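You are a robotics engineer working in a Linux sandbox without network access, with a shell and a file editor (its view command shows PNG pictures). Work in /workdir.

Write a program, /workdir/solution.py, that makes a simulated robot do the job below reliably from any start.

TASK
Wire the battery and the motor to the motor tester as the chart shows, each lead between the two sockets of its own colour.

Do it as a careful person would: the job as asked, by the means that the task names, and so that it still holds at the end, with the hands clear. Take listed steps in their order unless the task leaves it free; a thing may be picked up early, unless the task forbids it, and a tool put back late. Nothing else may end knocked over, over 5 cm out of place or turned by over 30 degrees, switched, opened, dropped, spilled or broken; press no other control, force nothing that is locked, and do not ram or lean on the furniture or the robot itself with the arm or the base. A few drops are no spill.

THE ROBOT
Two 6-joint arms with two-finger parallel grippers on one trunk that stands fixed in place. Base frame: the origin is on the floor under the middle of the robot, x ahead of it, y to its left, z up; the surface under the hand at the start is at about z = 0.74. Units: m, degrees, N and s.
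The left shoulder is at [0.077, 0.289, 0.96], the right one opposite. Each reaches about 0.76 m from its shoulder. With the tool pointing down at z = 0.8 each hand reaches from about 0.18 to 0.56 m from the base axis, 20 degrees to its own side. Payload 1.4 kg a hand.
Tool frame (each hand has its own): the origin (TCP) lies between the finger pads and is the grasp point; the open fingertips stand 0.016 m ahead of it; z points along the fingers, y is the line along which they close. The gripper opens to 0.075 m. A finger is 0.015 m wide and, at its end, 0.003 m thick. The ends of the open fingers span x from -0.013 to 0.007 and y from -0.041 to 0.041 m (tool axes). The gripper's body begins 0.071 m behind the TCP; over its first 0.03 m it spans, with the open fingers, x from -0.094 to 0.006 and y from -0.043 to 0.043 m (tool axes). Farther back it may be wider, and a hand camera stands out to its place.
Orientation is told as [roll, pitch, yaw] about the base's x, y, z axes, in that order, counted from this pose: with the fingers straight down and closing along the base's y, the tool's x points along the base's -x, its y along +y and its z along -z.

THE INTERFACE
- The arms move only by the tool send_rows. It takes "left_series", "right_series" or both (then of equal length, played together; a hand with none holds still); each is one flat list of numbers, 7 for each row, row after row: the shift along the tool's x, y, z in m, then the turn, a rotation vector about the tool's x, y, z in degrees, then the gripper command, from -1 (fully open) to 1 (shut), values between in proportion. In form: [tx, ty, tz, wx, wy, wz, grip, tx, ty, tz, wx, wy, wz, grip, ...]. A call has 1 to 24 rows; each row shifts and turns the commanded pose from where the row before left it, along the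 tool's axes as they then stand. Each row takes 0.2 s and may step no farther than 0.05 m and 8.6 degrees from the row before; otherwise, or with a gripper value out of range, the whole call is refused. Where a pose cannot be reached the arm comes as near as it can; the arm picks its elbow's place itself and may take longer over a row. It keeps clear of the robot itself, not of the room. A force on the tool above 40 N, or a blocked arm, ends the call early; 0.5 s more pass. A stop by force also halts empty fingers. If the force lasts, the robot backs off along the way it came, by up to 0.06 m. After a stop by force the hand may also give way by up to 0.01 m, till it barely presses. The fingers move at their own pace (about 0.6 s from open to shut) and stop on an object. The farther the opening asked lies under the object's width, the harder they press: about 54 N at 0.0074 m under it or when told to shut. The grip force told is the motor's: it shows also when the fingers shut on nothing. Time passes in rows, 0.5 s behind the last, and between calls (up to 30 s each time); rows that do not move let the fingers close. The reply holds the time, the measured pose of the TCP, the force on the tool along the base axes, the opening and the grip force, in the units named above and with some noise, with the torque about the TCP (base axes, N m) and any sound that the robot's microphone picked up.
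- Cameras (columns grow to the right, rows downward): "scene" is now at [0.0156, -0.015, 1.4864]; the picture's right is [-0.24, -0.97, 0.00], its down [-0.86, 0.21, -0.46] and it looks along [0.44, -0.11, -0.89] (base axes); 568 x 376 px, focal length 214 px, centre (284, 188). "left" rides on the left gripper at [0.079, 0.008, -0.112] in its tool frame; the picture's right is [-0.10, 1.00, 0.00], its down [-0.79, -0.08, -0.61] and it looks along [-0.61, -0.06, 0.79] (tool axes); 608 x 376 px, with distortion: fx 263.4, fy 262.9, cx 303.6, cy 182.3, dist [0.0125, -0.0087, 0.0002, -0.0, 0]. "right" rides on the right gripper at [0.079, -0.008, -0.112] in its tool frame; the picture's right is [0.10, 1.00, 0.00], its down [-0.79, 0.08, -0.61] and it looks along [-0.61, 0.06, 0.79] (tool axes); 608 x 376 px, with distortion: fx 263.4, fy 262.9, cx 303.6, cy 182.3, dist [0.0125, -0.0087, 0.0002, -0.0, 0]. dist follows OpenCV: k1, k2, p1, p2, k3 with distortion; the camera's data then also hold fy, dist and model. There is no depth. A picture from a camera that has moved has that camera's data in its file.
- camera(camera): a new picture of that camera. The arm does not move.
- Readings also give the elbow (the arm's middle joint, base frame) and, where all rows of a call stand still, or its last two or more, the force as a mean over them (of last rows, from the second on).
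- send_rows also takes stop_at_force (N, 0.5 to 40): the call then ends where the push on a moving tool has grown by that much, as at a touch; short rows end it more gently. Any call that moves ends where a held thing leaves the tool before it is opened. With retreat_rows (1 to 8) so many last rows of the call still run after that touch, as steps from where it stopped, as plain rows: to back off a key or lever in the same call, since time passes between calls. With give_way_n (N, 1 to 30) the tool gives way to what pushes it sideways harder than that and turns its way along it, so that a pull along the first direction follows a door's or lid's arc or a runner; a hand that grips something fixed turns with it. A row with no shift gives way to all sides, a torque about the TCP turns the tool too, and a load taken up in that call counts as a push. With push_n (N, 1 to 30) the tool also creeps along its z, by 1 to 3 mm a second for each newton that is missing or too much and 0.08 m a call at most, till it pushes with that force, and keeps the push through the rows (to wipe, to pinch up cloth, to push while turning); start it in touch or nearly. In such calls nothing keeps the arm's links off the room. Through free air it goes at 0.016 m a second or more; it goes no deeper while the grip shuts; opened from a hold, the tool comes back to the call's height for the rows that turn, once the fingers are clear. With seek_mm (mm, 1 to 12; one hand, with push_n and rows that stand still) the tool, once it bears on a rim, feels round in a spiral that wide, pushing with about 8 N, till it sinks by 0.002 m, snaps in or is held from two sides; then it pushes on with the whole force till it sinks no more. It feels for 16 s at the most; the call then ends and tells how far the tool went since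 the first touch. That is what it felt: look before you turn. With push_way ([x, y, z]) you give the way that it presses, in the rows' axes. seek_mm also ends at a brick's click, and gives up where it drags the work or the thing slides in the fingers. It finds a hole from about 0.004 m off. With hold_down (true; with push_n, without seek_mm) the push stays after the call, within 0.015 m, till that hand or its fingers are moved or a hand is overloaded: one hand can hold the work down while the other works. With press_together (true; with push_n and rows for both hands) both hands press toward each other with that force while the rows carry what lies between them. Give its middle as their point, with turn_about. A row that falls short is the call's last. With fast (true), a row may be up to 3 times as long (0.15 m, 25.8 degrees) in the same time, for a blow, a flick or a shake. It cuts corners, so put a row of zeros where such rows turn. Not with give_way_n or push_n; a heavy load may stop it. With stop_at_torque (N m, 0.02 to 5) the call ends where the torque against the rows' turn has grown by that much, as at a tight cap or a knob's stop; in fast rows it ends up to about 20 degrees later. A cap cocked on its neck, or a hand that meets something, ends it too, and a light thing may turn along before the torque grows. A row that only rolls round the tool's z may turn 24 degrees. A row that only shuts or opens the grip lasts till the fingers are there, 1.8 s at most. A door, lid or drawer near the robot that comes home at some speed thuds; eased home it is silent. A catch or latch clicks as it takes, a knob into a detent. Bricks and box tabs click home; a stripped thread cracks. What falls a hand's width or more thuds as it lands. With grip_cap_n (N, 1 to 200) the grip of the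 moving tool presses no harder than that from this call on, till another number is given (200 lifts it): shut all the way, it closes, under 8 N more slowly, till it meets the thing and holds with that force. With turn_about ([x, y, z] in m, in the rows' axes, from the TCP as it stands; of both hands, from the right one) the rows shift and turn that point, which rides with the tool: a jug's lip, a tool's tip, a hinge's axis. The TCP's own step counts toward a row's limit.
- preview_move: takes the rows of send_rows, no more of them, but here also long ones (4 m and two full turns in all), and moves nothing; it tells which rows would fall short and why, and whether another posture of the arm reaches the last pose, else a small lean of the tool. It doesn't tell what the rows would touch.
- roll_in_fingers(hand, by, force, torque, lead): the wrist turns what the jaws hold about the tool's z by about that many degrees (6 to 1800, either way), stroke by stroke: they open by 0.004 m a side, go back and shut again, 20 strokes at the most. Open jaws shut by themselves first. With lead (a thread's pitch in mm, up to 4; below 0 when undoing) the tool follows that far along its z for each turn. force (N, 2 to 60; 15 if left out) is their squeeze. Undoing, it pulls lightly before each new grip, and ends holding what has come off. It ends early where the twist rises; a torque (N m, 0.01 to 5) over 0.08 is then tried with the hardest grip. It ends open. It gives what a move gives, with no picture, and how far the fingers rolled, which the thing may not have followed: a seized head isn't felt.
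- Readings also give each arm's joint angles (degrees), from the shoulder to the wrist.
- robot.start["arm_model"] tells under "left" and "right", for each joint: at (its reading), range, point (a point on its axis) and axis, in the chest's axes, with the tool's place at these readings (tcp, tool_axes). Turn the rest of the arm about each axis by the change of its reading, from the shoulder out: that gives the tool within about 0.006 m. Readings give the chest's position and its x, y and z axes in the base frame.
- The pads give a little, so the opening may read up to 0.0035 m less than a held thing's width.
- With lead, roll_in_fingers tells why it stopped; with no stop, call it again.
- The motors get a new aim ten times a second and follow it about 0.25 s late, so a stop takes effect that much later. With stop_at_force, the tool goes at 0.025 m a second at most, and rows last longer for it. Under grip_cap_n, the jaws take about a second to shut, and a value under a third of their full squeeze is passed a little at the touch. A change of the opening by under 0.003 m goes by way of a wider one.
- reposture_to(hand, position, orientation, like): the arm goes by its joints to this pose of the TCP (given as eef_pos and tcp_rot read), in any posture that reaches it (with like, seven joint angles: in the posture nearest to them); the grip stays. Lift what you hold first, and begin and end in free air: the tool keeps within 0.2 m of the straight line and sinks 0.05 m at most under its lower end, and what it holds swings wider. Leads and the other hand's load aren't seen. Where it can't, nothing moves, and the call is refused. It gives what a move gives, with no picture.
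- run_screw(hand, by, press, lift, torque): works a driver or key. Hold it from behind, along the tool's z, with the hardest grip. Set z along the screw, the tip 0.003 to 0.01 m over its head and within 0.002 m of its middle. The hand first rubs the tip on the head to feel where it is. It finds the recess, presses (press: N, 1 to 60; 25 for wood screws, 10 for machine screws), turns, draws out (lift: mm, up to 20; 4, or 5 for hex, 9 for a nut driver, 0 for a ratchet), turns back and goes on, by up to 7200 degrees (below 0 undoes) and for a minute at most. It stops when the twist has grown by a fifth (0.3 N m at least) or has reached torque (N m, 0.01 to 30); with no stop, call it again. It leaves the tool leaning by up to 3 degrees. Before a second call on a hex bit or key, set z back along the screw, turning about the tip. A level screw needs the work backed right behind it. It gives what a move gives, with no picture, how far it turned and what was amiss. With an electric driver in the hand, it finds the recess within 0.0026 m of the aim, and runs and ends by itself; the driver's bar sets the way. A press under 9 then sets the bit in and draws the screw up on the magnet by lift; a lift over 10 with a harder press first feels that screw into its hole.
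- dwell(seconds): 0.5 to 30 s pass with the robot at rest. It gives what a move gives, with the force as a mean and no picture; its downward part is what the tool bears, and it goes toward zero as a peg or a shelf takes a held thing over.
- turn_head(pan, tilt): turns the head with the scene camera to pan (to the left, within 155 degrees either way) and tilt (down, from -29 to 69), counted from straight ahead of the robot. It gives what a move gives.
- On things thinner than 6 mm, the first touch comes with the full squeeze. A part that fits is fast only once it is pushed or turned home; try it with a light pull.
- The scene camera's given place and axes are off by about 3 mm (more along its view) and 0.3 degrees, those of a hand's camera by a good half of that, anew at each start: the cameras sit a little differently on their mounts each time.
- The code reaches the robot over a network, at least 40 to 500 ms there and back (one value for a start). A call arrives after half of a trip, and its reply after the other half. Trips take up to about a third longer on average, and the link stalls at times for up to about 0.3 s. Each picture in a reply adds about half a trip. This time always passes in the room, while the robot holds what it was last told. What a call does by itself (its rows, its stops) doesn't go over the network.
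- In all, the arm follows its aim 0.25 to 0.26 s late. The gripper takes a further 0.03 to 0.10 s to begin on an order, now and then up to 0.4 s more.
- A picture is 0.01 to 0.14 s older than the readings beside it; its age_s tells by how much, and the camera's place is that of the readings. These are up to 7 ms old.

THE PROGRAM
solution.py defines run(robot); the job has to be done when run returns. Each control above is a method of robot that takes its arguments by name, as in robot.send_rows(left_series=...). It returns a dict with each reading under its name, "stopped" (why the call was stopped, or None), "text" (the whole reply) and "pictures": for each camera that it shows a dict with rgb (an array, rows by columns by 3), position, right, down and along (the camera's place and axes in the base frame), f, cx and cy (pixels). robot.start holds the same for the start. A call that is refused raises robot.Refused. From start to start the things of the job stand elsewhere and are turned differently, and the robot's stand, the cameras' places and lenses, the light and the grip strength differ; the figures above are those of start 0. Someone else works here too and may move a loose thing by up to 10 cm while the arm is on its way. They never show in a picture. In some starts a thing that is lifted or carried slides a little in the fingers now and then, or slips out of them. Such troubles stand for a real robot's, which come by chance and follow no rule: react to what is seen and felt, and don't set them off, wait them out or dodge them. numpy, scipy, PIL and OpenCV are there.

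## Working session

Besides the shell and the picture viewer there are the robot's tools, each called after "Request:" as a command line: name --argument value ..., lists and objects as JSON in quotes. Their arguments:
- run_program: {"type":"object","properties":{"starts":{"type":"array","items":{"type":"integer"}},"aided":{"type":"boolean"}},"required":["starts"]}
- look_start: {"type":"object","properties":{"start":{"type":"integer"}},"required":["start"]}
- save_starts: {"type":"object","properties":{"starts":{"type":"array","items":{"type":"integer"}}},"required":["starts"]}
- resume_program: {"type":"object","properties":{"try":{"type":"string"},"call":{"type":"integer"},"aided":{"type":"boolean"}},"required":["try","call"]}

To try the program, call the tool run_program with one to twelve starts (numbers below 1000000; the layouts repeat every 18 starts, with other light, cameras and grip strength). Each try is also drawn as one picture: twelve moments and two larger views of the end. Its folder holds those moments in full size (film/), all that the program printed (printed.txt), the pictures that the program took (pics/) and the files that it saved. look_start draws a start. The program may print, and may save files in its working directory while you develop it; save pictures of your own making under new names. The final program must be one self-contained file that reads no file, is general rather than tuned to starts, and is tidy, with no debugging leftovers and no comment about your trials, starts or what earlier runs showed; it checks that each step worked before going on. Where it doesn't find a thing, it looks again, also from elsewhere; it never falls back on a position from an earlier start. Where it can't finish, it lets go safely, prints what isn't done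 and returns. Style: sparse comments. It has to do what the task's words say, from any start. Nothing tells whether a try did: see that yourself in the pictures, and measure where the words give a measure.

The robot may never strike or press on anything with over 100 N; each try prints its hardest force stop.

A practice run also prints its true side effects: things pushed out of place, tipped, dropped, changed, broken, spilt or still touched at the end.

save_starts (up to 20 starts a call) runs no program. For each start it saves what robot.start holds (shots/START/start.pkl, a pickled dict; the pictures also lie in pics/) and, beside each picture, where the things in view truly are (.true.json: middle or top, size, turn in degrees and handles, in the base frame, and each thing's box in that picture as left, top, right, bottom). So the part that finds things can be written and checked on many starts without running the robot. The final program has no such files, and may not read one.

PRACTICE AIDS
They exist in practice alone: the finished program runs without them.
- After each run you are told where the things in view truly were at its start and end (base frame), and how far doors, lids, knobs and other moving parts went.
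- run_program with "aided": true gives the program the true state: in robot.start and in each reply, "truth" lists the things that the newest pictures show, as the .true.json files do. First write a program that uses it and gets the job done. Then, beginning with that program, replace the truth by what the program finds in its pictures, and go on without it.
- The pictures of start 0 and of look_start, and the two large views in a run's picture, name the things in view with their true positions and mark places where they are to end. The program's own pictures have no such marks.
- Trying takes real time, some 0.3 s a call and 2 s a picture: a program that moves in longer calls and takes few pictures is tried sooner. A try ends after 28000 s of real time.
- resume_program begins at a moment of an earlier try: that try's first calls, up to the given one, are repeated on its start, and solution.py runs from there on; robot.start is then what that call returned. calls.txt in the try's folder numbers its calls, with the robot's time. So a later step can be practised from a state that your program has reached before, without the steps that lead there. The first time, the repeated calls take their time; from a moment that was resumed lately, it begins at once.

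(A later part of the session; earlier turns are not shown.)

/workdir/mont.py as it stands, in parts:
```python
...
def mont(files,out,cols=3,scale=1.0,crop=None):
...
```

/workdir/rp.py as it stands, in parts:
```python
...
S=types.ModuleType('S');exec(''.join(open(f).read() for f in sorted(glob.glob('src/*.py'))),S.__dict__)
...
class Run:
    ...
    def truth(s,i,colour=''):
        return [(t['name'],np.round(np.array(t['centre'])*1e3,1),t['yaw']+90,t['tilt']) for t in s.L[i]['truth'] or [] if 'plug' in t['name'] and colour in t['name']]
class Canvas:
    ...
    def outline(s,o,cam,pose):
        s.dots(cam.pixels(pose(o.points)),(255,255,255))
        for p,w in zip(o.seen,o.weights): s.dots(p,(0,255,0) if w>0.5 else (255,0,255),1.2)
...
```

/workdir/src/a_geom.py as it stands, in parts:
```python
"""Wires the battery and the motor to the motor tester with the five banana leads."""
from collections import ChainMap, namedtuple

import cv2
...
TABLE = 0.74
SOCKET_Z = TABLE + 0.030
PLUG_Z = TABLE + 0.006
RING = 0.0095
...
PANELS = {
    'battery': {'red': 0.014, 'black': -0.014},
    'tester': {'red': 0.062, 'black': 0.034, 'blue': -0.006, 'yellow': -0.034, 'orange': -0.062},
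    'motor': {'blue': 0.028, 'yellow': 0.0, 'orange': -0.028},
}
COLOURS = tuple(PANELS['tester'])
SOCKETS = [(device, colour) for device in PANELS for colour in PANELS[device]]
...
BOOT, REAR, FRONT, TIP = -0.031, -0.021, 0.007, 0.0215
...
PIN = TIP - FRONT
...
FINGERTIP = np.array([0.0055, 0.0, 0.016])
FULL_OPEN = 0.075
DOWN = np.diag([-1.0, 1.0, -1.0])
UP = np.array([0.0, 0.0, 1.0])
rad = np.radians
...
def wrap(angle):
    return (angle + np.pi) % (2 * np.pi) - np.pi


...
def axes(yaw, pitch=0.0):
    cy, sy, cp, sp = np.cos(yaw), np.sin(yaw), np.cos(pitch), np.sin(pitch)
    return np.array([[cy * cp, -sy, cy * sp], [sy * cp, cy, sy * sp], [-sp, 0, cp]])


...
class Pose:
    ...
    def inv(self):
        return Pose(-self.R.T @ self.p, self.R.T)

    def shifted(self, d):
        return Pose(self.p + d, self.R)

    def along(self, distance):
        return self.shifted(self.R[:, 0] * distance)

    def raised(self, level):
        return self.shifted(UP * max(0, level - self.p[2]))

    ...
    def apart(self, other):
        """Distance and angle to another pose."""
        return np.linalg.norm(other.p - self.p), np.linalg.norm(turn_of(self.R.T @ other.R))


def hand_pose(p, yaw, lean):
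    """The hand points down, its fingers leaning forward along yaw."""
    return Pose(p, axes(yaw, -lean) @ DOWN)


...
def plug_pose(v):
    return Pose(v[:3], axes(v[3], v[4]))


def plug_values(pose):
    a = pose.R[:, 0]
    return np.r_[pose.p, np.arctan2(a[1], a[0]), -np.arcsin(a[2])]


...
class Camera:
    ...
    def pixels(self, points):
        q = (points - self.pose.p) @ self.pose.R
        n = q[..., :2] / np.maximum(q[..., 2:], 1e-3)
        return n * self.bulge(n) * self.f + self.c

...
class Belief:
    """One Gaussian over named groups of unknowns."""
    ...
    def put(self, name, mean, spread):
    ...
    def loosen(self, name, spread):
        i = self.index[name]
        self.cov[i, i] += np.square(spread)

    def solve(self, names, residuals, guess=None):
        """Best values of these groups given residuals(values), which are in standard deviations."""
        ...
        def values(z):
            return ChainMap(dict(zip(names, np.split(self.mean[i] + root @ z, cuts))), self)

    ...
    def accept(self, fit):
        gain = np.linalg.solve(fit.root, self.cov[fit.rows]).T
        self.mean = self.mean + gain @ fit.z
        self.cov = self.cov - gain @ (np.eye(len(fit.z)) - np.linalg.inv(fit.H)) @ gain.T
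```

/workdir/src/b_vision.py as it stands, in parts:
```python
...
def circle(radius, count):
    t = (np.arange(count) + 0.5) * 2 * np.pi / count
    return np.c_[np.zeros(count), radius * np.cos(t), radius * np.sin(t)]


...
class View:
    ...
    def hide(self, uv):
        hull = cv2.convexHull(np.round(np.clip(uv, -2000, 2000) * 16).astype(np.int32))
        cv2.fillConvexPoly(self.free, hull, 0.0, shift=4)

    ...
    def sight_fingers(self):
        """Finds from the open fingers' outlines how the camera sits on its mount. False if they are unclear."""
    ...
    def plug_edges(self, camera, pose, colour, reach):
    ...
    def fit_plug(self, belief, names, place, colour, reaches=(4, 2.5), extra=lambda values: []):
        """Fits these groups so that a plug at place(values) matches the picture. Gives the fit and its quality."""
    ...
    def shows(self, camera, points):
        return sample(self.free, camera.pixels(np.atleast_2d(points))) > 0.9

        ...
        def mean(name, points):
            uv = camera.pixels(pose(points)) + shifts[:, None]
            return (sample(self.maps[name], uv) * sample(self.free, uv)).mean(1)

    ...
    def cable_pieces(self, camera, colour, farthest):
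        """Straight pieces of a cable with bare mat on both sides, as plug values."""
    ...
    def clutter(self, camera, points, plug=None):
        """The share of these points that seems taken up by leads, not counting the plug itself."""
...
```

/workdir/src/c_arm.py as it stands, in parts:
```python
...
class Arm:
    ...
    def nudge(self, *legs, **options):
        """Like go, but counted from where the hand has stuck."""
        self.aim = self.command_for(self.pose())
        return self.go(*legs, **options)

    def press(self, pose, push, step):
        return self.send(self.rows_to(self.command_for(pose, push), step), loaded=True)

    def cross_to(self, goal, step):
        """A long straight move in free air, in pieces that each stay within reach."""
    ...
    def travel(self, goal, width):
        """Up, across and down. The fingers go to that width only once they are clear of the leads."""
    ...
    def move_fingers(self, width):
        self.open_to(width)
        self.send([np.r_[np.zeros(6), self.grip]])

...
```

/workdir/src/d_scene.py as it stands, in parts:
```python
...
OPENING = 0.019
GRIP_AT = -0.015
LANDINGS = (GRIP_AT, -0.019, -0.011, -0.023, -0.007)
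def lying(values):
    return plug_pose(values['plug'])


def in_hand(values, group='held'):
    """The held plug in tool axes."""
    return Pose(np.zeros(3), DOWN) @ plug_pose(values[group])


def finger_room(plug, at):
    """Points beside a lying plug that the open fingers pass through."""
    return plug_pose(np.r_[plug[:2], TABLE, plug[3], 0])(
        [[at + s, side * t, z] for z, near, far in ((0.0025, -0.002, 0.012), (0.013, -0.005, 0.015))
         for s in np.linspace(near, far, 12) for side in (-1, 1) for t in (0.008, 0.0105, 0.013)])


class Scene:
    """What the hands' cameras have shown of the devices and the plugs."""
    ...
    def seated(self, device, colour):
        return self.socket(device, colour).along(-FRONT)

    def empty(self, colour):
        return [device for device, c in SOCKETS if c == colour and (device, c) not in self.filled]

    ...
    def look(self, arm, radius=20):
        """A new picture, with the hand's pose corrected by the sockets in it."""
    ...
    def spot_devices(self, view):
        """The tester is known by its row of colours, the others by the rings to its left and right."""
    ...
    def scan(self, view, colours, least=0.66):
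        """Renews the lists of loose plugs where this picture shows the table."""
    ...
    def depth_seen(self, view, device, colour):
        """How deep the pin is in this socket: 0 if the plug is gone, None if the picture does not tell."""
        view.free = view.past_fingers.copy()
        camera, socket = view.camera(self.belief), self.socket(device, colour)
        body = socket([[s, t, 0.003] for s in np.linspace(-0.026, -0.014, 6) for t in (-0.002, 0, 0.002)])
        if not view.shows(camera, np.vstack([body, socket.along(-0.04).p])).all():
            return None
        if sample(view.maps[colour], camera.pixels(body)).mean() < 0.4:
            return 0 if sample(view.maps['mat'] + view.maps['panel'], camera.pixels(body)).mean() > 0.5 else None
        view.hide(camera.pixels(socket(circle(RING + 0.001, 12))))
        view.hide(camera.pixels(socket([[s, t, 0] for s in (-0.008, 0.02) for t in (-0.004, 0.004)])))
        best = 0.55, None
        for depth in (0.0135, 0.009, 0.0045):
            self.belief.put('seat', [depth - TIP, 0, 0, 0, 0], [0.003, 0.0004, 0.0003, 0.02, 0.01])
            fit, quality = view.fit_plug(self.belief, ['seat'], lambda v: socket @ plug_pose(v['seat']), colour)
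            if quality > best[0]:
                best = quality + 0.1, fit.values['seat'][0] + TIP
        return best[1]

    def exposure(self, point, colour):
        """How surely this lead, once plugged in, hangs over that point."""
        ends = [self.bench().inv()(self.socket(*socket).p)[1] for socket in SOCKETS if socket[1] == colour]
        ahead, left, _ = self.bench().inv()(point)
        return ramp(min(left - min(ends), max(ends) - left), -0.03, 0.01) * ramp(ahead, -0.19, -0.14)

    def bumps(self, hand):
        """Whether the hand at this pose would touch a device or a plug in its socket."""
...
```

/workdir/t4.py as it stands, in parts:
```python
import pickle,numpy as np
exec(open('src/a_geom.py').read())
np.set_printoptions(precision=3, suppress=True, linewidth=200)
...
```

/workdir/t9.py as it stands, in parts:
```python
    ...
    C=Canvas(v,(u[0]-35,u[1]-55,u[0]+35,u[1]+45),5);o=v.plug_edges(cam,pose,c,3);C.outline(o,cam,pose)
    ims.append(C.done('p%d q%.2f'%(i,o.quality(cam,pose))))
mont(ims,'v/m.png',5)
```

```bash
cd /workdir && python - <<'EOF'
def sub(path,a,b,n=1):
    s=open(path).read();assert s.count(a)>=1,(path,a);open(path,'w').write(s.replace(a,b) if n==0 else s.replace(a,b,n))
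sub('src/d_scene.py','''        if not view.shows(camera, np.vstack([body, socket.along(-0.04).p])).all():
''','''        if socket.apart(camera.pose)[0] > 0.29 or not view.shows(camera, np.vstack([body, socket.along(-0.04).p])).all():
''')
sub('src/a_geom.py','from collections import ChainMap, namedtuple\n','from collections import ChainMap, Counter, namedtuple\nfrom itertools import combinations, permutations\n')
sub('src/d_scene.py','''    def empty(self, colour):''','''    def full(self, colour):
        return [device for device, c in self.filled if c == colour]

    def empty(self, colour):''')
EOF
cat > src/e_job.py <<'EOF'


Plan = namedtuple('Plan', 'cost arm plug lean backward device spot')
LEANS = rad([20, 26, 32])
HOVER = 0.045
CARRY_LEVEL = TABLE + 0.062
NARROW = 0.003
PAD_GIVE = rad(0.15)  # a held plug tips by so much for each newton of push


def grip_pose(plug, lean, height=0.0, at=GRIP_AT, backward=False):
    """The hand astride a plug, its lowest fingertips beside the point at, that high over the table."""
    hand = hand_pose(np.zeros(3), plug[3] + np.pi * backward, lean)
    at = at + (lean - LEANS[0]) * 0.01
    tip = plug_pose(plug).along(REAR + FRONT - at if backward else at).p
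    return hand.shifted(np.r_[tip[:2], TABLE + height] - hand(FINGERTIP))


def tip_height(hand):
    return hand(FINGERTIP)[2] - TABLE


def flat_distance(a, b):
    return np.linalg.norm(a[:2] - b[:2])


class Planner:
    """Chooses which plug goes next, by which hand and where."""

    def __init__(self, scene, arms):
        self.scene, self.arms = scene, arms
        self.active = None
        self.troubles = []
        self.setbacks = Counter()
        self.overviews = []

    def ease(self, arm, plug, lean, backward=False):
        """The joint margin for gripping a lying plug; below zero where that cannot be done."""
        low, high = (grip_pose(plug, lean, height, backward=backward) for height in (0, HOVER))
        return -1 if self.scene.bumps(low) else min(arm.margin(low), arm.margin(high))

    def socket_ease(self, arm, socket, lean):
        return arm.margin(grip_pose(plug_values(self.scene.seated(*socket)), lean, SOCKET_Z - PLUG_Z)) - 5

    def hand_for(self, socket):
        """The arm and the lean that reach a plug in this socket best."""
        return max(((arm, lean) for arm in self.arms for lean in LEANS),
                   key=lambda way: min(25, self.socket_ease(way[0], socket, way[1])) - 30 * way[1] + (way[0] is self.active))

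    def trouble(self, values):
        return sum(flat_distance(values, place) < 0.012 for place in self.troubles)

    def covered(self, point):
        """How surely a finished lead hangs over that point."""
        return max([self.scene.exposure(point, c) for c in COLOURS if not self.scene.empty(c)], default=0)

    def crowding(self, spot):
        return max(view.clutter(view.camera(self.scene.belief), finger_room(spot, GRIP_AT)) for view in self.overviews)

    def direct_plans(self, plug):
        for arm in self.arms:
            for lean in LEANS:
                ease = self.ease(arm, plug.values, lean)
                for device in self.scene.empty(plug.colour) if ease > 3 else []:
                    margin = min(ease, self.socket_ease(arm, (device, plug.colour), lean))
                    if margin > 3:
                        cost = 5 * (lean - LEANS[0]) + max(0, 15 - margin) / 10 + 0.2 * (arm is not self.active)
                        yield Plan(cost, arm, plug, lean, False, device, None)

    def free_spots(self, colour):
        """Places to lay a plug of this lead down, best first, as (cost, plug values)."""
        scene, bench, spots = self.scene, self.scene.bench(), []
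        for ahead in (-0.09, -0.12, -0.15, -0.18):
            for left in np.arange(-0.264, 0.27, 0.024):
                for yaw in rad([0, 35, -35, 70, -70]):
                    spot = np.r_[bench([ahead, left, 0])[:2], PLUG_Z, yaw, 0]
                    rear = plug_pose(spot).along(BOOT).p
                    ways = [flat_distance(rear, scene.socket(device, colour).along(-0.04).p)
                            for device in scene.empty(colour) + scene.full(colour)]
                    if rear[0] > 0.27 and (ways[1] < 0.19 or not scene.full(colour)):
                        spots.append((8 * ways[0] + abs(yaw) + 10 * self.crowding(spot) + self.covered(spot[:3])
                                      + self.trouble(spot), spot))
        return sorted(spots, key=lambda s: s[0])

    def relay_plan(self, plug):
        """A way to lay a plug down where it can be taken up again for its socket."""
        grips = [(arm, lean, backward) for backward in (False, True) for lean in rad([20, 8, 30]) for arm in self.arms
                 if self.ease(arm, plug.values, lean, backward) > 2]
        halfway = None
        for cost, spot in self.free_spots(plug.colour) if grips else []:
            for arm, lean, backward in grips:
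                if self.ease(arm, spot, lean, backward) > 4:
                    plan = Plan(cost, arm, plug, lean, backward, None, spot)
                    if any(p.cost < 1.5 for p in self.direct_plans(plug._replace(values=spot))):
                        return plan
                    halfway = halfway or plan
                    break
        return halfway

    def order_costs(self, colours):
        """For each lead, how many more loose plugs end under finished leads if it goes first."""
        under = {(a, b): sum(self.scene.exposure(plug.values[:3], a) for plug in self.scene.loose[b])
                 for a in colours for b in colours}
        costs = dict.fromkeys(colours, np.inf)
        for order in permutations(colours):
            costs[order[0]] = min(costs[order[0]], sum(under[pair] for pair in combinations(order, 2)))
        return {colour: cost - min(costs.values()) for colour, cost in costs.items()}

    def twin_cost(self, plug, goal):
        """Carrying a plug drags the lead's other plug along, which should stay easy to take."""
        for twin in self.scene.loose[plug.colour]:
            if twin is not plug:
                way, aside = goal - plug.values[:3], (twin.values - plug.values)[1]
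                end = twin.values[:3] + 0.25 * way
                end = goal + (end - goal) * min(1, 0.18 / flat_distance(end, goal))
                return 2 * self.covered(end) + 0.8 * (aside * way[1] > 0)
        return 0

    def choose(self, colours):
        """The next plan, or the colour of a lead that must first be found or freed."""
        scene, options = self.scene, []
        for colour, order in self.order_costs(colours).items():
            base = 1.5 * order - 4 * bool(scene.full(colour)) + 0.5 * self.setbacks[colour]
            options.append((base + 5.5, colour))
            for plug in scene.loose[colour]:
                cost = base + 8 * plug.crowding + 3 * (1 - plug.quality) + 2 * self.trouble(plug.values)
                plans = list(self.direct_plans(plug))
                for plan in plans:
                    goal = scene.socket(plan.device, colour).p
                    options.append((cost + plan.cost + self.twin_cost(plug, goal) + 3 * flat_distance(goal, plug.values), plan))
                if not plans:
                    options.append((cost + 2.5, plug))
        for _, option in sorted(options, key=lambda o: o[0]):
            option = self.relay_plan(option) if isinstance(option, Plug) else option
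            if option:
                return option


class Job:
    def __init__(self, robot):
        self.belief = Belief()
        self.scene = Scene(self.belief)
        self.arms = [Arm(robot, side, self.belief) for side in ('left', 'right')]
        self.planner = Planner(self.scene, self.arms)
        self.snapped = set()
        self.last_seen = {}

    # Looking round

    def park(self, arm):
        arm.travel(hand_pose([0.27, 0.33 * arm.sign, 0.96], 0, rad(10)), NARROW)

    def use(self, arm):
        if self.planner.active is not arm:
            self.park(self.arms[arm is self.arms[0]])
            self.planner.active = arm

    def arm_near(self, point):
        active = self.planner.active
        return active if active.sign * point[1] > -0.06 else self.arms[active is self.arms[0]]

    def look_down(self, arm, point, yaw=0.0, level=0.9, width=NARROW):
        """Looks down on the table round a point, from as near as the arm gets."""
        self.use(arm)
        shoulder = arm.chain.points[1, :2]
        way = point[:2] - 0.03 * np.array([np.cos(yaw), np.sin(yaw)]) - shoulder
        way *= np.clip(np.linalg.norm(way), 0.2, 0.44) / np.linalg.norm(way)
        arm.travel(hand_pose(np.r_[shoulder + way, level], yaw, rad(8)), width)
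        return self.scene.look(arm)

    def overview(self, arm, point, yaw=0.0, level=0.9):
        view = self.look_down(arm, point, yaw, level)
        self.scene.scan(view, [colour for colour in COLOURS if self.scene.empty(colour)])
        self.planner.overviews = self.planner.overviews[-1:] + [view]
        self.last_seen.update({colour: plugs[0].values[:3] for colour, plugs in self.scene.loose.items() if plugs})
        return view

    def calibrate(self, arm):
        for x, y in ((0.29, 0.11), (0.27, 0.2), (0.31, 0.03)):
            arm.travel(hand_pose([x, y * arm.sign, 0.845], 0, 0), FULL_OPEN)
            if arm.look().sight_fingers():
                break

    def survey(self):
        """Finds the three devices and the leads. True if the devices were found."""
        scene, fresh, done = self.scene, list(self.arms), []
        for x, y, z, lean in ((0.34, 0.06, 0.91, 28), (0.40, 0.16, 0.86, 32), (0.30, -0.04, 0.88, 30), (0.46, 0.08, 0.9, 24)):
            for arm in sorted(set(self.arms) - set(done), key=lambda arm: (arm is not self.planner.active, arm.side)):
                self.use(arm)
                if arm in fresh:
                    self.calibrate(fresh.pop(0))
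                arm.travel(hand_pose([x, y * arm.sign, z], 0, rad(lean)), NARROW)
                scene.spot_devices(scene.look(arm, 45))
                if all(device in self.belief for device in PANELS):
                    self.overview(arm, scene.bench()([-0.11, 0.12 * arm.sign, 0]), level=0.92)
                    done.append(arm)
        return bool(done)

    def inspect(self, sockets):
        """Looks whether these sockets hold their plugs, and pushes home those that stand out."""
        scene, depths = self.scene, {}
        for socket in sockets:
            for ahead, left, yaw in ((0.01, 0, 0), (-0.02, 0.03, -20), (-0.02, -0.03, 20)):
                if socket not in depths:
                    point = scene.socket(*socket)([ahead, left, 0])
                    view = self.look_down(self.arm_near(point), point, rad(yaw), 0.875, FULL_OPEN)
                    seen = {other: scene.depth_seen(view, *other) for other in sockets
                            if flat_distance(scene.socket(*other).p, point) < 0.1}
                    depths.update({other: depth for other, depth in seen.items() if depth is not None and other not in depths})
        for socket, depth in depths.items():
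            if depth == 0:
                scene.filled.discard(socket)
                self.snapped.discard(socket)
                self.last_seen[socket[1]] = scene.socket(*socket).along(-0.07).p
            elif socket not in scene.filled or depth < (0.012 if socket in self.snapped else 0.0138):
                scene.filled.add(socket)
                self.snapped.discard(socket)
                self.push_again(*self.straddle(socket, depth), socket, depth)

    # Picking up

    def follow(self, view, colour, guess=None):
        """Refines the place of the plug under the hand. False if it is not there."""
        if guess is not None:
            self.belief.put('plug', guess, [0.01, 0.01, 0.001, 0.2, 0.04])
        fit, quality = view.fit_plug(self.belief, [view.arm.side, 'plug'], lying, colour, (5, 3, 2))
        if quality > 0.45:
            self.belief.accept(fit)
        return quality > 0.45

    def touch_table(self, arm, pose):
        """Lowers the fingertips to the table. False if they stand on something else."""
        arm.nudge((pose.shifted(UP * 0.012), 0.002))
        for force in (4, 6):
            arm.go((pose.shifted(UP * -0.005), 0.002), stop_at_force=force)
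            if tip_height(arm.pose()) < 0.002:
                self.belief.accept(self.belief.solve([arm.side], lambda v: np.array([tip_height(arm.pose(v)) / 0.0008])))
                return True
        return tip_height(arm.pose()) < 0.0035

    def pick_up(self, plan):
        arm, colour, scene, belief = plan.arm, plan.plug.colour, self.scene, self.belief

        def astride(height, at):
            return grip_pose(belief['plug'], plan.lean, height, at, plan.backward)

        def crowding(at):
            turned = plug_values(lying(belief) @ Pose([REAR + FRONT, 0, 0], axes(np.pi))) if plan.backward else belief['plug']
            return view.clutter(view.camera(belief), finger_room(turned, at), belief['plug'])

        self.use(arm)
        arm.travel(grip_pose(plan.plug.values, plan.lean, HOVER, backward=plan.backward), OPENING)
        view = scene.look(arm)
        scene.scan(view, [colour], 0.58)
        near = [p for p in scene.loose[colour] if flat_distance(p.values, plan.plug.values) < 0.02
                and abs(wrap(p.values[3] - plan.plug.values[3])) < rad(20)]
        plug = min(near, key=lambda p: flat_distance(p.values, plan.plug.values), default=None)
        if plug is None or not self.follow(view, colour, plug.values):
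            return False
        at = min(LANDINGS, key=lambda at: crowding(at) + 5 * abs(at - GRIP_AT))
        if crowding(at) > 0.08 or scene.bumps(astride(0, at)):
            return False
        arm.go((astride(0.018, at), 0.004))
        view = scene.look(arm)
        if not self.follow(view, colour) or crowding(at) > 0.12 or not self.touch_table(arm, astride(0, at)):
            return False
        held = plug_values(Pose(np.zeros(3), DOWN) @ arm.pose().inv() @ lying(belief))
        held[1], held[3] = 0, np.pi * plan.backward
        belief.put('held', held, [0.0012, 0.0004, 0.0008, 0.015, 0.025])
        if self.close_on(arm) and self.watch(arm, colour)[0] > 0.35:
            scene.loose[colour] = [p for p in scene.loose[colour] if p is not plug]
            return True
        arm.move_fingers(OPENING)
        return False

    def close_on(self, arm):
        """Feels softly first, so that no cable gets the full squeeze. True if the width is a plug's."""
        arm.move_fingers(0.0095)
        if 0.0103 < arm.width < 0.0127:
            arm.move_fingers(0)
        return arm.grip == 1 and self.holds(arm)

    @staticmethod
    def holds(arm):
        return 0.009 < arm.width < 0.0125

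    def watch(self, arm, colour, socket=None, touching=False):
        """Measures the held plug anew. Gives how well it is seen, and by how many pixels it has slid."""
        belief, view = self.belief, self.scene.look(arm)
        camera, hand = view.camera(belief), view.hand(belief)
        view.holding = True
        if socket:
            view.hide(camera.pixels(socket(circle(RING + 0.001, 12))))

        def ends(pose):
            return camera.pixels(pose([[REAR, 0, 0], [TIP, 0, 0]]))

        before = hand @ in_hand(belief)
        best, moved = view.plug_edges(camera, before, colour, 2.5).quality(camera, before) + 0.15, 0
        loose = [0.002, 0.0003, 0.002, 0.02, 0.06]
        for slide, sink, tilt in ((0, 0, 0), (0, 4, 0), (0, -4, 0), (-10, 0, 0), (0, 0, 10), (0, 0, -10)) if best < 0.95 else ():
            belief.put('slid', belief['held'] + [slide * 1e-3, 0, -sink * 1e-3, 0, rad(tilt)], loose)
            fit, quality = view.fit_plug(belief, ['slid'], lambda v: hand @ in_hand(v, 'slid'), colour)
            if quality > max(best, 0.45):
                best, slid = quality + 0.05, fit.values['slid']
                moved = abs(ends(hand @ in_hand(fit.values, 'slid')) - ends(before)).max()
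        if moved > 1.5:
            belief.put('held', slid, loose)
        elif touching:
            belief.loosen('held', [0.001, 0, 0.0007, 0, 0.01])

        def place(values):
            return view.hand(values) @ in_hand(values)

        def contact(values):
            return [socket.inv()(place(values).along(TIP).p)[0] / 0.0006] if touching else []

        fit, quality = view.fit_plug(belief, [arm.side, 'held'], place, colour, (2.5, 2), contact)
        if quality > 0.35:
            belief.accept(fit)
        return quality, moved

    # Carrying

    def bring(self, arm, plug, step):
        arm.cross_to(plug @ in_hand(self.belief).inv(), step)
        return self.holds(arm)

    def carry(self, arm, goal):
        """Draws the held plug out from under whatever lies on its pin and takes it over goal."""
        back = (arm.pose() @ in_hand(self.belief)).along(-0.018).shifted(UP * 0.012)
        arm.go((back @ in_hand(self.belief).inv(), 0.006), (back.raised(CARRY_LEVEL) @ in_hand(self.belief).inv(), 0.012))
        return self.holds(arm) and self.bring(arm, goal.raised(CARRY_LEVEL), 0.02)

    def lay_down(self, arm, spot):
        hand = plug_pose(spot) @ in_hand(self.belief).inv()
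        arm.go((hand.shifted(UP * (0.014 - tip_height(hand))), 0.008))
        arm.go((hand.shifted(UP * (0.002 - tip_height(hand))), 0.003), stop_at_force=4)
        self.let_go(arm)

    def put_aside(self, arm, colour):
        """Lays the held plug down at a free place, to be gripped afresh."""
        plug = arm.pose() @ in_hand(self.belief)
        self.bring(arm, plug.along(-0.03).shifted(UP * 0.02), 0.012)
        spots = sorted(self.planner.free_spots(colour)[:80], key=lambda s: s[0] + 6 * flat_distance(s[1], plug.p))
        for _, spot in spots:
            if arm.margin(plug_pose(spot) @ in_hand(self.belief).inv()) > 4:
                if self.bring(arm, plug_pose(spot).raised(CARRY_LEVEL), 0.02):
                    self.lay_down(arm, spot)
                return
        self.let_go(arm)

    def let_go(self, arm):
        arm.move_fingers(OPENING)
        hand = arm.pose()
        arm.go((hand.shifted(-0.02 * hand.R[:, 2]), 0.005))

    # Plugging in

    def push(self, arm, socket, depth, force, tilt=0.0, step=0.005):
        """Presses the pin toward this depth, the hand kept in line with the hole. Gives the depth reached."""
        plug = (socket @ Pose(np.zeros(3), axes(0, tilt - PAD_GIVE * force))).along(depth - TIP)
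        hand, push = plug @ in_hand(self.belief).inv(), force * socket.R[:, 0]
        arm.press(hand, np.r_[push, np.cross(plug.p - hand.p, push)], step)
        return self.pin_tip(arm, socket)[0] - 0.0004 * force

    def pin_tip(self, arm, socket):
        return socket.inv()((arm.pose() @ in_hand(self.belief)).along(TIP).p)

    def push_home(self, arm, name, socket):
        """Pushes harder until the plug snaps in, then eases off. Gives the pin's depth."""
        snaps = arm.heard.count('snap')
        for force, tilt in ((13, 0), (15, -2.5), (17, 0.5)):
            depth = self.push(arm, socket, PIN, force, rad(tilt))
            if arm.heard.count('snap') > snaps:
                self.snapped.add(name)
            if name in self.snapped or depth < 0.003 or not self.holds(arm):
                break
        return self.push(arm, socket, PIN if name in self.snapped else np.clip(depth, 0, PIN), 0, step=0.008)

    def astride_socket(self, name, lean, depth, height=0.0):
        plug = plug_values(self.scene.socket(*name).along(depth - TIP))
        return grip_pose(plug, lean, SOCKET_Z - PLUG_Z + height, GRIP_AT - 0.002)

    def straddle(self, name, depth):
        """Brings open fingers round a plug in its socket. Gives the arm and its lean."""
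        arm, lean = self.planner.hand_for(name)
        self.use(arm)
        arm.travel(self.astride_socket(name, lean, depth, 0.025), OPENING)
        self.scene.look(arm)
        arm.nudge((self.astride_socket(name, lean, depth, 0.004), 0.003), stop_at_force=10)
        return arm, lean

    def grip_in_socket(self, arm, lean, name, depth):
        self.scene.look(arm)
        arm.nudge((self.astride_socket(name, lean, depth), 0.002))
        held = plug_values(Pose(np.zeros(3), DOWN) @ arm.pose().inv() @ self.scene.socket(*name).along(depth - TIP))
        self.belief.put('held', held * [1, 0, 1, 0, 1], [0.0012, 0.0004, 0.0008, 0.015, 0.025])
        return self.close_on(arm)

    def push_again(self, arm, lean, name, depth):
        """A plug that is let go lines up with its hole, so it goes home more easily from a new grip."""
        for _ in range(2):
            if name not in self.snapped:
                arm.move_fingers(OPENING)
                if self.grip_in_socket(arm, lean, name, min(depth, 0.012)):
                    self.push_home(arm, name, self.scene.socket(*name))
                depth = PIN
        self.let_go(arm)

    def plug_in(self, arm, name):
        """With the plug held over the place before its socket. True if it ends in the socket."""
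        def socket(aside=(0, 0)):
            pose = self.scene.socket(*name)
            return Pose(pose(np.r_[0, aside]), pose.R)

        def hand_at(depth, aside=(0, 0)):
            return socket(aside).along(depth - TIP) @ in_hand(self.belief).inv()

        arm.go((hand_at(-0.024), 0.005))
        for aside in 1e-3 * np.array([[0, 0], [0, 0], [0, -3], [0, 3], [3, 0], [-3, 0]]):
            for depth in (-0.007, -0.004, -0.004, -0.004):
                if not self.holds(arm):
                    return False
                quality, moved = self.watch(arm, name[1], socket())
                lean = np.arcsin(hand_at(0).R[:, 2] @ socket().R[:, 0])
                if (not rad(9) < lean < rad(42) or arm.margin(hand_at(PIN)) < 1 or self.scene.bumps(hand_at(0.0045))
                        or quality < 0.25 and depth == -0.007):
                    return False
                tip = self.pin_tip(arm, socket(aside))
                if tip[0] > -0.011 and np.linalg.norm(tip[1:]) < 0.0015 and moved < 1.5:
                    break
                arm.nudge((hand_at(depth, aside), 0.002))
            arm.nudge((hand_at(-0.002, aside), 0.002))
            if self.push(arm, socket(aside), 0.007, 4, step=0.002) > 0.0035:
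                depth = self.push_home(arm, name, socket(aside / 2))
                if depth > 0.008 and self.holds(arm):
                    self.scene.filled.add(name)
                    self.push_again(arm, np.clip(lean, rad(18), rad(32)), name, depth - 0.002)
                    return True
                self.snapped.discard(name)
                self.push(arm, socket(), -0.002, -8 * (depth > 0.004))
            elif self.holds(arm):
                self.watch(arm, name[1], socket(), touching=True)
            arm.go((hand_at(-0.02), 0.004))
        return False

    def deliver(self, arm, name):
        if self.holds(arm) and self.plug_in(arm, name):
            return True
        if self.holds(arm):
            self.put_aside(arm, name[1])
        else:
            self.let_go(arm)
        return False

    def carry_out(self, plan):
        arm, colour, scene, planner = plan.arm, plan.plug.colour, self.scene, self.planner
        if not self.pick_up(plan):
            planner.troubles.append(plan.plug.values)
            planner.setbacks[colour] += 1
            if tip_height(arm.pose()) > 0.008:
                return
        elif plan.device is None:
            planner.troubles.append(plan.plug.values)
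            if self.carry(arm, plug_pose(plan.spot)):
                self.lay_down(arm, plan.spot)
        else:
            self.carry(arm, scene.seated(plan.device, colour).along(-0.045))
            planner.setbacks[colour] = 0 if self.deliver(arm, (plan.device, colour)) else planner.setbacks[colour] + 1
        self.look_for_rest(arm, colour)

    def look_for_rest(self, arm, colour):
        if any(self.scene.empty(c) for c in COLOURS):
            here = arm.pose().p[:2] - [0.07, 0]
            ends = [plug.values[:2] for plug in self.scene.loose[colour]] or [self.scene.bench().along(-0.1).p[:2]]
            way = np.mean(ends, 0) - here
            self.overview(arm, here + way * min(0.6, 0.15 / np.linalg.norm(way)))

    # Freeing covered plugs

    def recover(self, colour):
        """Looks for a lead's plugs from new places; where that does not help, draws the lead into the open."""
        scene, planner, bench = self.scene, self.planner, self.scene.bench()
        planner.setbacks[colour] += 1
        self.searches[colour] += 1
        k = self.searches[colour]
        point = self.last_seen.get(colour, bench.along(-0.1).p)
        if scene.full(colour):
            point = (point + scene.socket(scene.full(colour)[0], colour).along(-0.12).p) / 2
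        if k % 4 in (0, 3) or colour not in self.last_seen:
            point = bench([(-0.09, -0.17, -0.05)[k % 3], (0.1, -0.1, -0.26, 0.26, 0.0)[k % 5], 0])
        arm = self.arm_near(point)
        known = [plug.values for plug in scene.loose[colour]]
        view = self.overview(arm, point, rad((0, -40, 25, -65)[k % 4]) * arm.sign, 0.875)
        if any(plug.crowding < 0.08 and planner.trouble(plug.values) < 2 for plug in scene.loose[colour]):
            return
        if k % 2 and not known:
            return
        if scene.full(colour):
            self.inspect([socket for socket in SOCKETS if socket[1] == colour])
            if len(scene.full(colour)) == 1:
                self.draw_out((scene.full(colour)[0], colour))
        else:
            self.tug(view, colour)

    def draw_out(self, name):
        """Unplugs a lead's first plug, lifts the whole lead clear, and lays it out anew on the way back in."""
        scene, colour = self.scene, name[1]
        arm, lean = self.straddle(name, PIN)
        if not self.grip_in_socket(arm, lean, name, PIN):
            return self.let_go(arm)
        socket = scene.socket(*name)
        if not any(self.push(arm, socket, 0.004, force, step=0.004) < 0.002 for force in (-7, -10, -13)):
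            self.push(arm, socket, PIN, 0)
            self.push_home(arm, name, socket)
            return self.let_go(arm)
        scene.filled.discard(name)
        self.snapped.discard(name)
        scene.loose[colour] = []
        arm.heard = ''
        arm.go((socket.along(-0.07) @ in_hand(self.belief).inv(), 0.008))
        spots = [socket([ahead, left, 0]) for ahead in (-0.11, -0.14, -0.17, -0.19) for left in np.arange(-0.16, 0.17, 0.02)
                 if np.hypot(ahead + 0.04, left) < 0.17]
        spot = min(spots, key=lambda p: 3 * self.planner.covered(p) + 5 * self.planner.crowding(np.r_[p[:2], PLUG_Z, 0, 0])
                   - 5 * abs(p[1] - socket.p[1]) + 40 * max(0, 0.31 - p[0]) + 20 * max(0, -0.26 - scene.bench().inv()(p)[1]))
        side = np.sign(spot[1] - socket.p[1])
        stops = [(socket.along(-0.17).p, 0.08), (spot + [0.03, 0, 0], 0.33), (spot + [0.03, 0, 0], 0.27),
                 (spot + [0.0, -0.08 * side, 0], 0.15), (socket.along(-0.07).p, CARRY_LEVEL - TABLE)]
        for point, height in stops:
            self.bring(arm, Pose(np.r_[max(point[0], 0.32), point[1], TABLE + height], socket.R), 0.02)
        self.deliver(arm, name)
        self.last_seen[colour] = spot
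        self.overview(arm, spot)

    def tug(self, view, colour):
        """Pinches a loose lead's cable lightly at a free place and draws it away from the panels."""
        scene, planner = self.scene, self.planner
        rears = [plug_pose(plug.values).along(-0.055).p for plug in scene.loose[colour]] or [scene.bench().along(-0.15).p]

        def pieces(view):
            return view.cable_pieces(view.camera(self.belief), colour, scene.bench().p[0] - 0.04)

        def astride(piece, height):
            return grip_pose(piece, rad(10), height, -0.004)

        options = [(min(flat_distance(piece, rear) for rear in rears) + 0.02 * abs(piece[3]) + 0.05 * planner.trouble(piece)
                    + 0.01 * (arm is not planner.active), arm, piece) for piece in pieces(view) for arm in self.arms]
        for _, arm, piece in sorted(options, key=lambda o: o[0]):
            if planner.ease(arm, piece, rad(10)) > 6:
                break
        else:
            return
        planner.troubles.append(piece)
        self.use(arm)
        arm.travel(astride(piece, 0.03), OPENING)
        near = [p for p in pieces(scene.look(arm)) if flat_distance(p, piece) < 0.02 and abs(p[3] - piece[3]) < rad(35)]
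        piece = min(near, key=lambda p: flat_distance(p, piece), default=None)
        if piece is None or not self.touch_table(arm, astride(piece, 0)):
            return
        arm.move_fingers(0.0035)
        ends = [piece + np.r_[0.08 * np.cos(a), 0.08 * np.sin(a), 0, 0, 0] for a in rad(np.arange(75, 290, 15))]
        ends = [end for end in ends if end[0] > 0.26 and arm.margin(astride(end, 0.012)) > 3]
        if ends and arm.width < 0.006:
            end = min(ends, key=lambda end: planner.covered(end[:3]) + 5 * planner.crowding(end)
                      - 20 * min(flat_distance(end, rear) for rear in rears) + 10 * end[0])
            arm.go((astride(piece, 0.012), 0.004), (astride(end, 0.012), 0.008), (astride(end, 0.004), 0.004))
            scene.loose[colour] = []
        self.let_go(arm)
        self.overview(arm, (piece[:2] + arm.pose().p[:2]) / 2 + [0.04, 0])

    # The whole job

    def work(self):
        scene = self.scene
        self.searches = Counter()
        if not self.survey():
            return
        checked = False
        for _ in range(70):
            missing = [colour for colour in COLOURS if scene.empty(colour)]
            if any('pop' in arm.heard for arm in self.arms) or not missing and not checked:
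                for arm in self.arms:
                    arm.heard = ''
                self.inspect([socket for socket in SOCKETS if socket in scene.filled])
                checked = True
            elif not missing:
                return
            else:
                checked = False
                step = self.planner.choose(missing)
                if isinstance(step, Plan):
                    self.carry_out(step)
                else:
                    self.recover(step)

    def finish(self):
        for arm in self.arms:
            if arm.grip == 1:
                self.let_go(arm)
            self.park(arm)
        for device, colour in SOCKETS:
            if (device, colour) not in self.scene.filled:
                print(f'Not done: the {colour} lead is not plugged into the {device}.')
            elif (device, colour) not in self.snapped:
                print(f'Not sure: the {colour} plug is in the {device}, but was not heard to snap in.')


def run(robot):
    job = Job(robot)
    try:
        job.work()
    except robot.Refused as refusal:
        print('Stopped, a move was refused:', refusal)
    job.finish()
EOF
python - <<'EOF'
s=open('/workdir/src/e_job.py').read()
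s=s.replace("        self.searches = Counter()\n        if not","        if not").replace("        self.last_seen = {}\n","        self.last_seen = {}\n        self.searches = Counter()\n")
open('/workdir/src/e_job.py','w').write(s)
EOF
cat > t15.py <<'EOF'
from rp import *
R=Run('011');ims=[]
# held plug fits with the new point choice
for i,c,so in ((7,'red',None),(8,'red','tester'),(10,'red','tester'),(20,'black',None),(22,'black','tester'),(26,'black',None),(27,'black','battery'),(32,'orange',None),(34,'orange','tester'),(39,'orange',None),(40,'orange','motor'),(41,'orange','motor'),(47,'yellow',None),(49,'yellow','tester'),(54,'yellow',None),(55,'yellow','motor'),(56,'yellow','motor'),(91,'blue','motor')):
    j=R.job
    e=R.L[i];v=R.view(i);b=j.belief;arm=v.arm
    if so is None:
        hp=b['held'].copy()
    b.put('held',hp,[0.0012,0.0004,0.0008,0.015,0.025]) if i!=91 else None
    arm.look=lambda v=v:v
    h0=b['held'].copy()
    q,m=j.watch(arm,c,so and j.scene.socket(so,c));hp=b['held'].copy()
    cam=v.camera(b);pose=v.hand(b)@S.in_hand(b)
    w=S.plug_values(pose)
    t=min(R.truth(i,c),key=lambda t:np.linalg.norm(t[1]-w[:3]*1e3))
    print(i,c,'q%.2f m%.1f'%(q,m),h0*[1e3,1e3,1e3,57.3,57.3],hp*[1e3,1e3,1e3,57.3,57.3],'err',np.round(w[:3]*1e3-t[1],1),round(np.degrees(w[4])-(90-t[3]),1))
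    u=cam.pixels(pose.p).astype(int)
    C=Canvas(v,(u[0]-30,u[1]-45,u[0]+30,u[1]+35),5);o=v.plug_edges(cam,pose,c,2);C.outline(o,cam,pose)
    ims.append(C.done('p%d q%.2f'%(i,q)))
mont(ims,'v/m.png',6)
EOF
python t15.py
```

```text
7 red q0.91 m0.0 [  6.2535   0.     -14.4348   0.      22.2228] [  6.4848  -0.0252 -14.4233   0.4486  21.386 ] err [-8.  -0.1 -0.4] 0.3
8 red q0.89 m1.3 [  6.4848  -0.0252 -14.4233   0.4486  21.386 ] [  6.1782   0.1308 -14.5292   0.3623  20.6127] err [-8.8 -1.8 -0.7] -0.2
10 red q0.68 m0.0 [  6.1782   0.1308 -14.5292   0.3623  20.6127] [  6.5402   0.2676 -14.4442   0.7186  20.306 ] err [-8.9 -1.9 -1.1] -0.7
20 black q0.83 m0.0 [ 11.1374   0.     -18.6489   0.      21.213 ] [ 10.9596   0.0991 -18.8202  -0.3741  21.8602] err [-9.7 -4.5 -0.7] 0.9
22 black q0.58 m0.0 [ 10.9596   0.0991 -18.8202  -0.3741  21.8602] [ 11.4169   0.1229 -18.7061  -0.5938  21.6668] err [-10.8  -2.1   0.2] 0.7
26 black q0.92 m3.5 [ 11.1456   0.     -19.5209   0.      20.4876] [ 12.5568   0.2004 -20.0657  -0.5929  15.6022] err [-9.4  0.3 -1.1] -2.6
27 black q0.91 m1.3 [ 12.5568   0.2004 -20.0657  -0.5929  15.6022] [ 12.7463   0.2111 -20.1256  -0.2451  16.351 ] err [-9.2 -1.6 -1.1] -1.8
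32 orange q1.00 m3.0 [  3.6471   0.     -13.0078   0.      23.6002] [  4.5692   0.518  -11.7284  -0.7998  23.0139] err [-9.2 -1.3 -0.1] 1.2
34 orange q0.83 m0.0 [  4.5692   0.518  -11.7284  -0.7998  23.0139] [  4.5424   0.438  -11.8401  -0.3215  22.6761] err [-10.7  -1.3  -0.1] 1.6
39 orange q1.00 m3.4 [ 12.3418   0.     -16.3159   0.      20.1704] [ 16.1232  -0.0007 -18.1054  -0.564   18.0356] err [-11.5   1.   -2. ] -0.8
40 orange q1.00 m1.2 [ 16.1232  -0.0007 -18.1054  -0.564   18.0356] [ 15.8455   0.2698 -18.1317  -0.2376  18.36  ] err [-11.   -2.1  -2.3] -0.9
41 orange q0.67 m0.0 [ 15.8455   0.2698 -18.1317  -0.2376  18.36  ] [ 16.0619   0.4468 -18.0025  -0.1815  18.1115] err [-10.1  -2.5  -2. ] -1.1
47 yellow q0.93 m0.0 [ 12.4271   0.     -16.1302   0.      22.1246] [ 13.0189   0.1986 -15.8739  -0.2259  21.3716] err [-13.1  -1.3  -0. ] 1.0
49 yellow q0.67 m0.0 [ 13.0189   0.1986 -15.8739  -0.2259  21.3716] [ 12.9171   0.2905 -15.8745   0.0588  21.1566] err [-11.6  -3.1  -0.3] 0.5
54 yellow q0.93 m2.4 [ 13.0629   0.     -15.8392   0.      24.1827] [ 13.0291   0.1764 -12.9604   0.3548  26.0768] err [-14.2  -1.8   1.2] 2.2
55 yellow q0.75 m0.8 [ 13.0291   0.1764 -12.9604   0.3548  26.0768] [ 12.803    0.2166 -13.0381   0.459   25.8546] err [-14.9  -2.8   1.6] 2.3
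56 yellow q0.42 m3.3 [ 12.803    0.2166 -13.0381   0.459   25.8546] [ 15.4045   0.3719 -10.5467   1.0563  22.8153] err [-14.4  -2.3   4.5] -0.7
91 blue q0.80 m1.5 [ 11.2854  -0.0952 -15.8795  -0.2968  20.7702] [ 11.257    0.1004 -15.632   -0.1405  21.0763] err [-15.   -2.3  -0.4] 0.2
```

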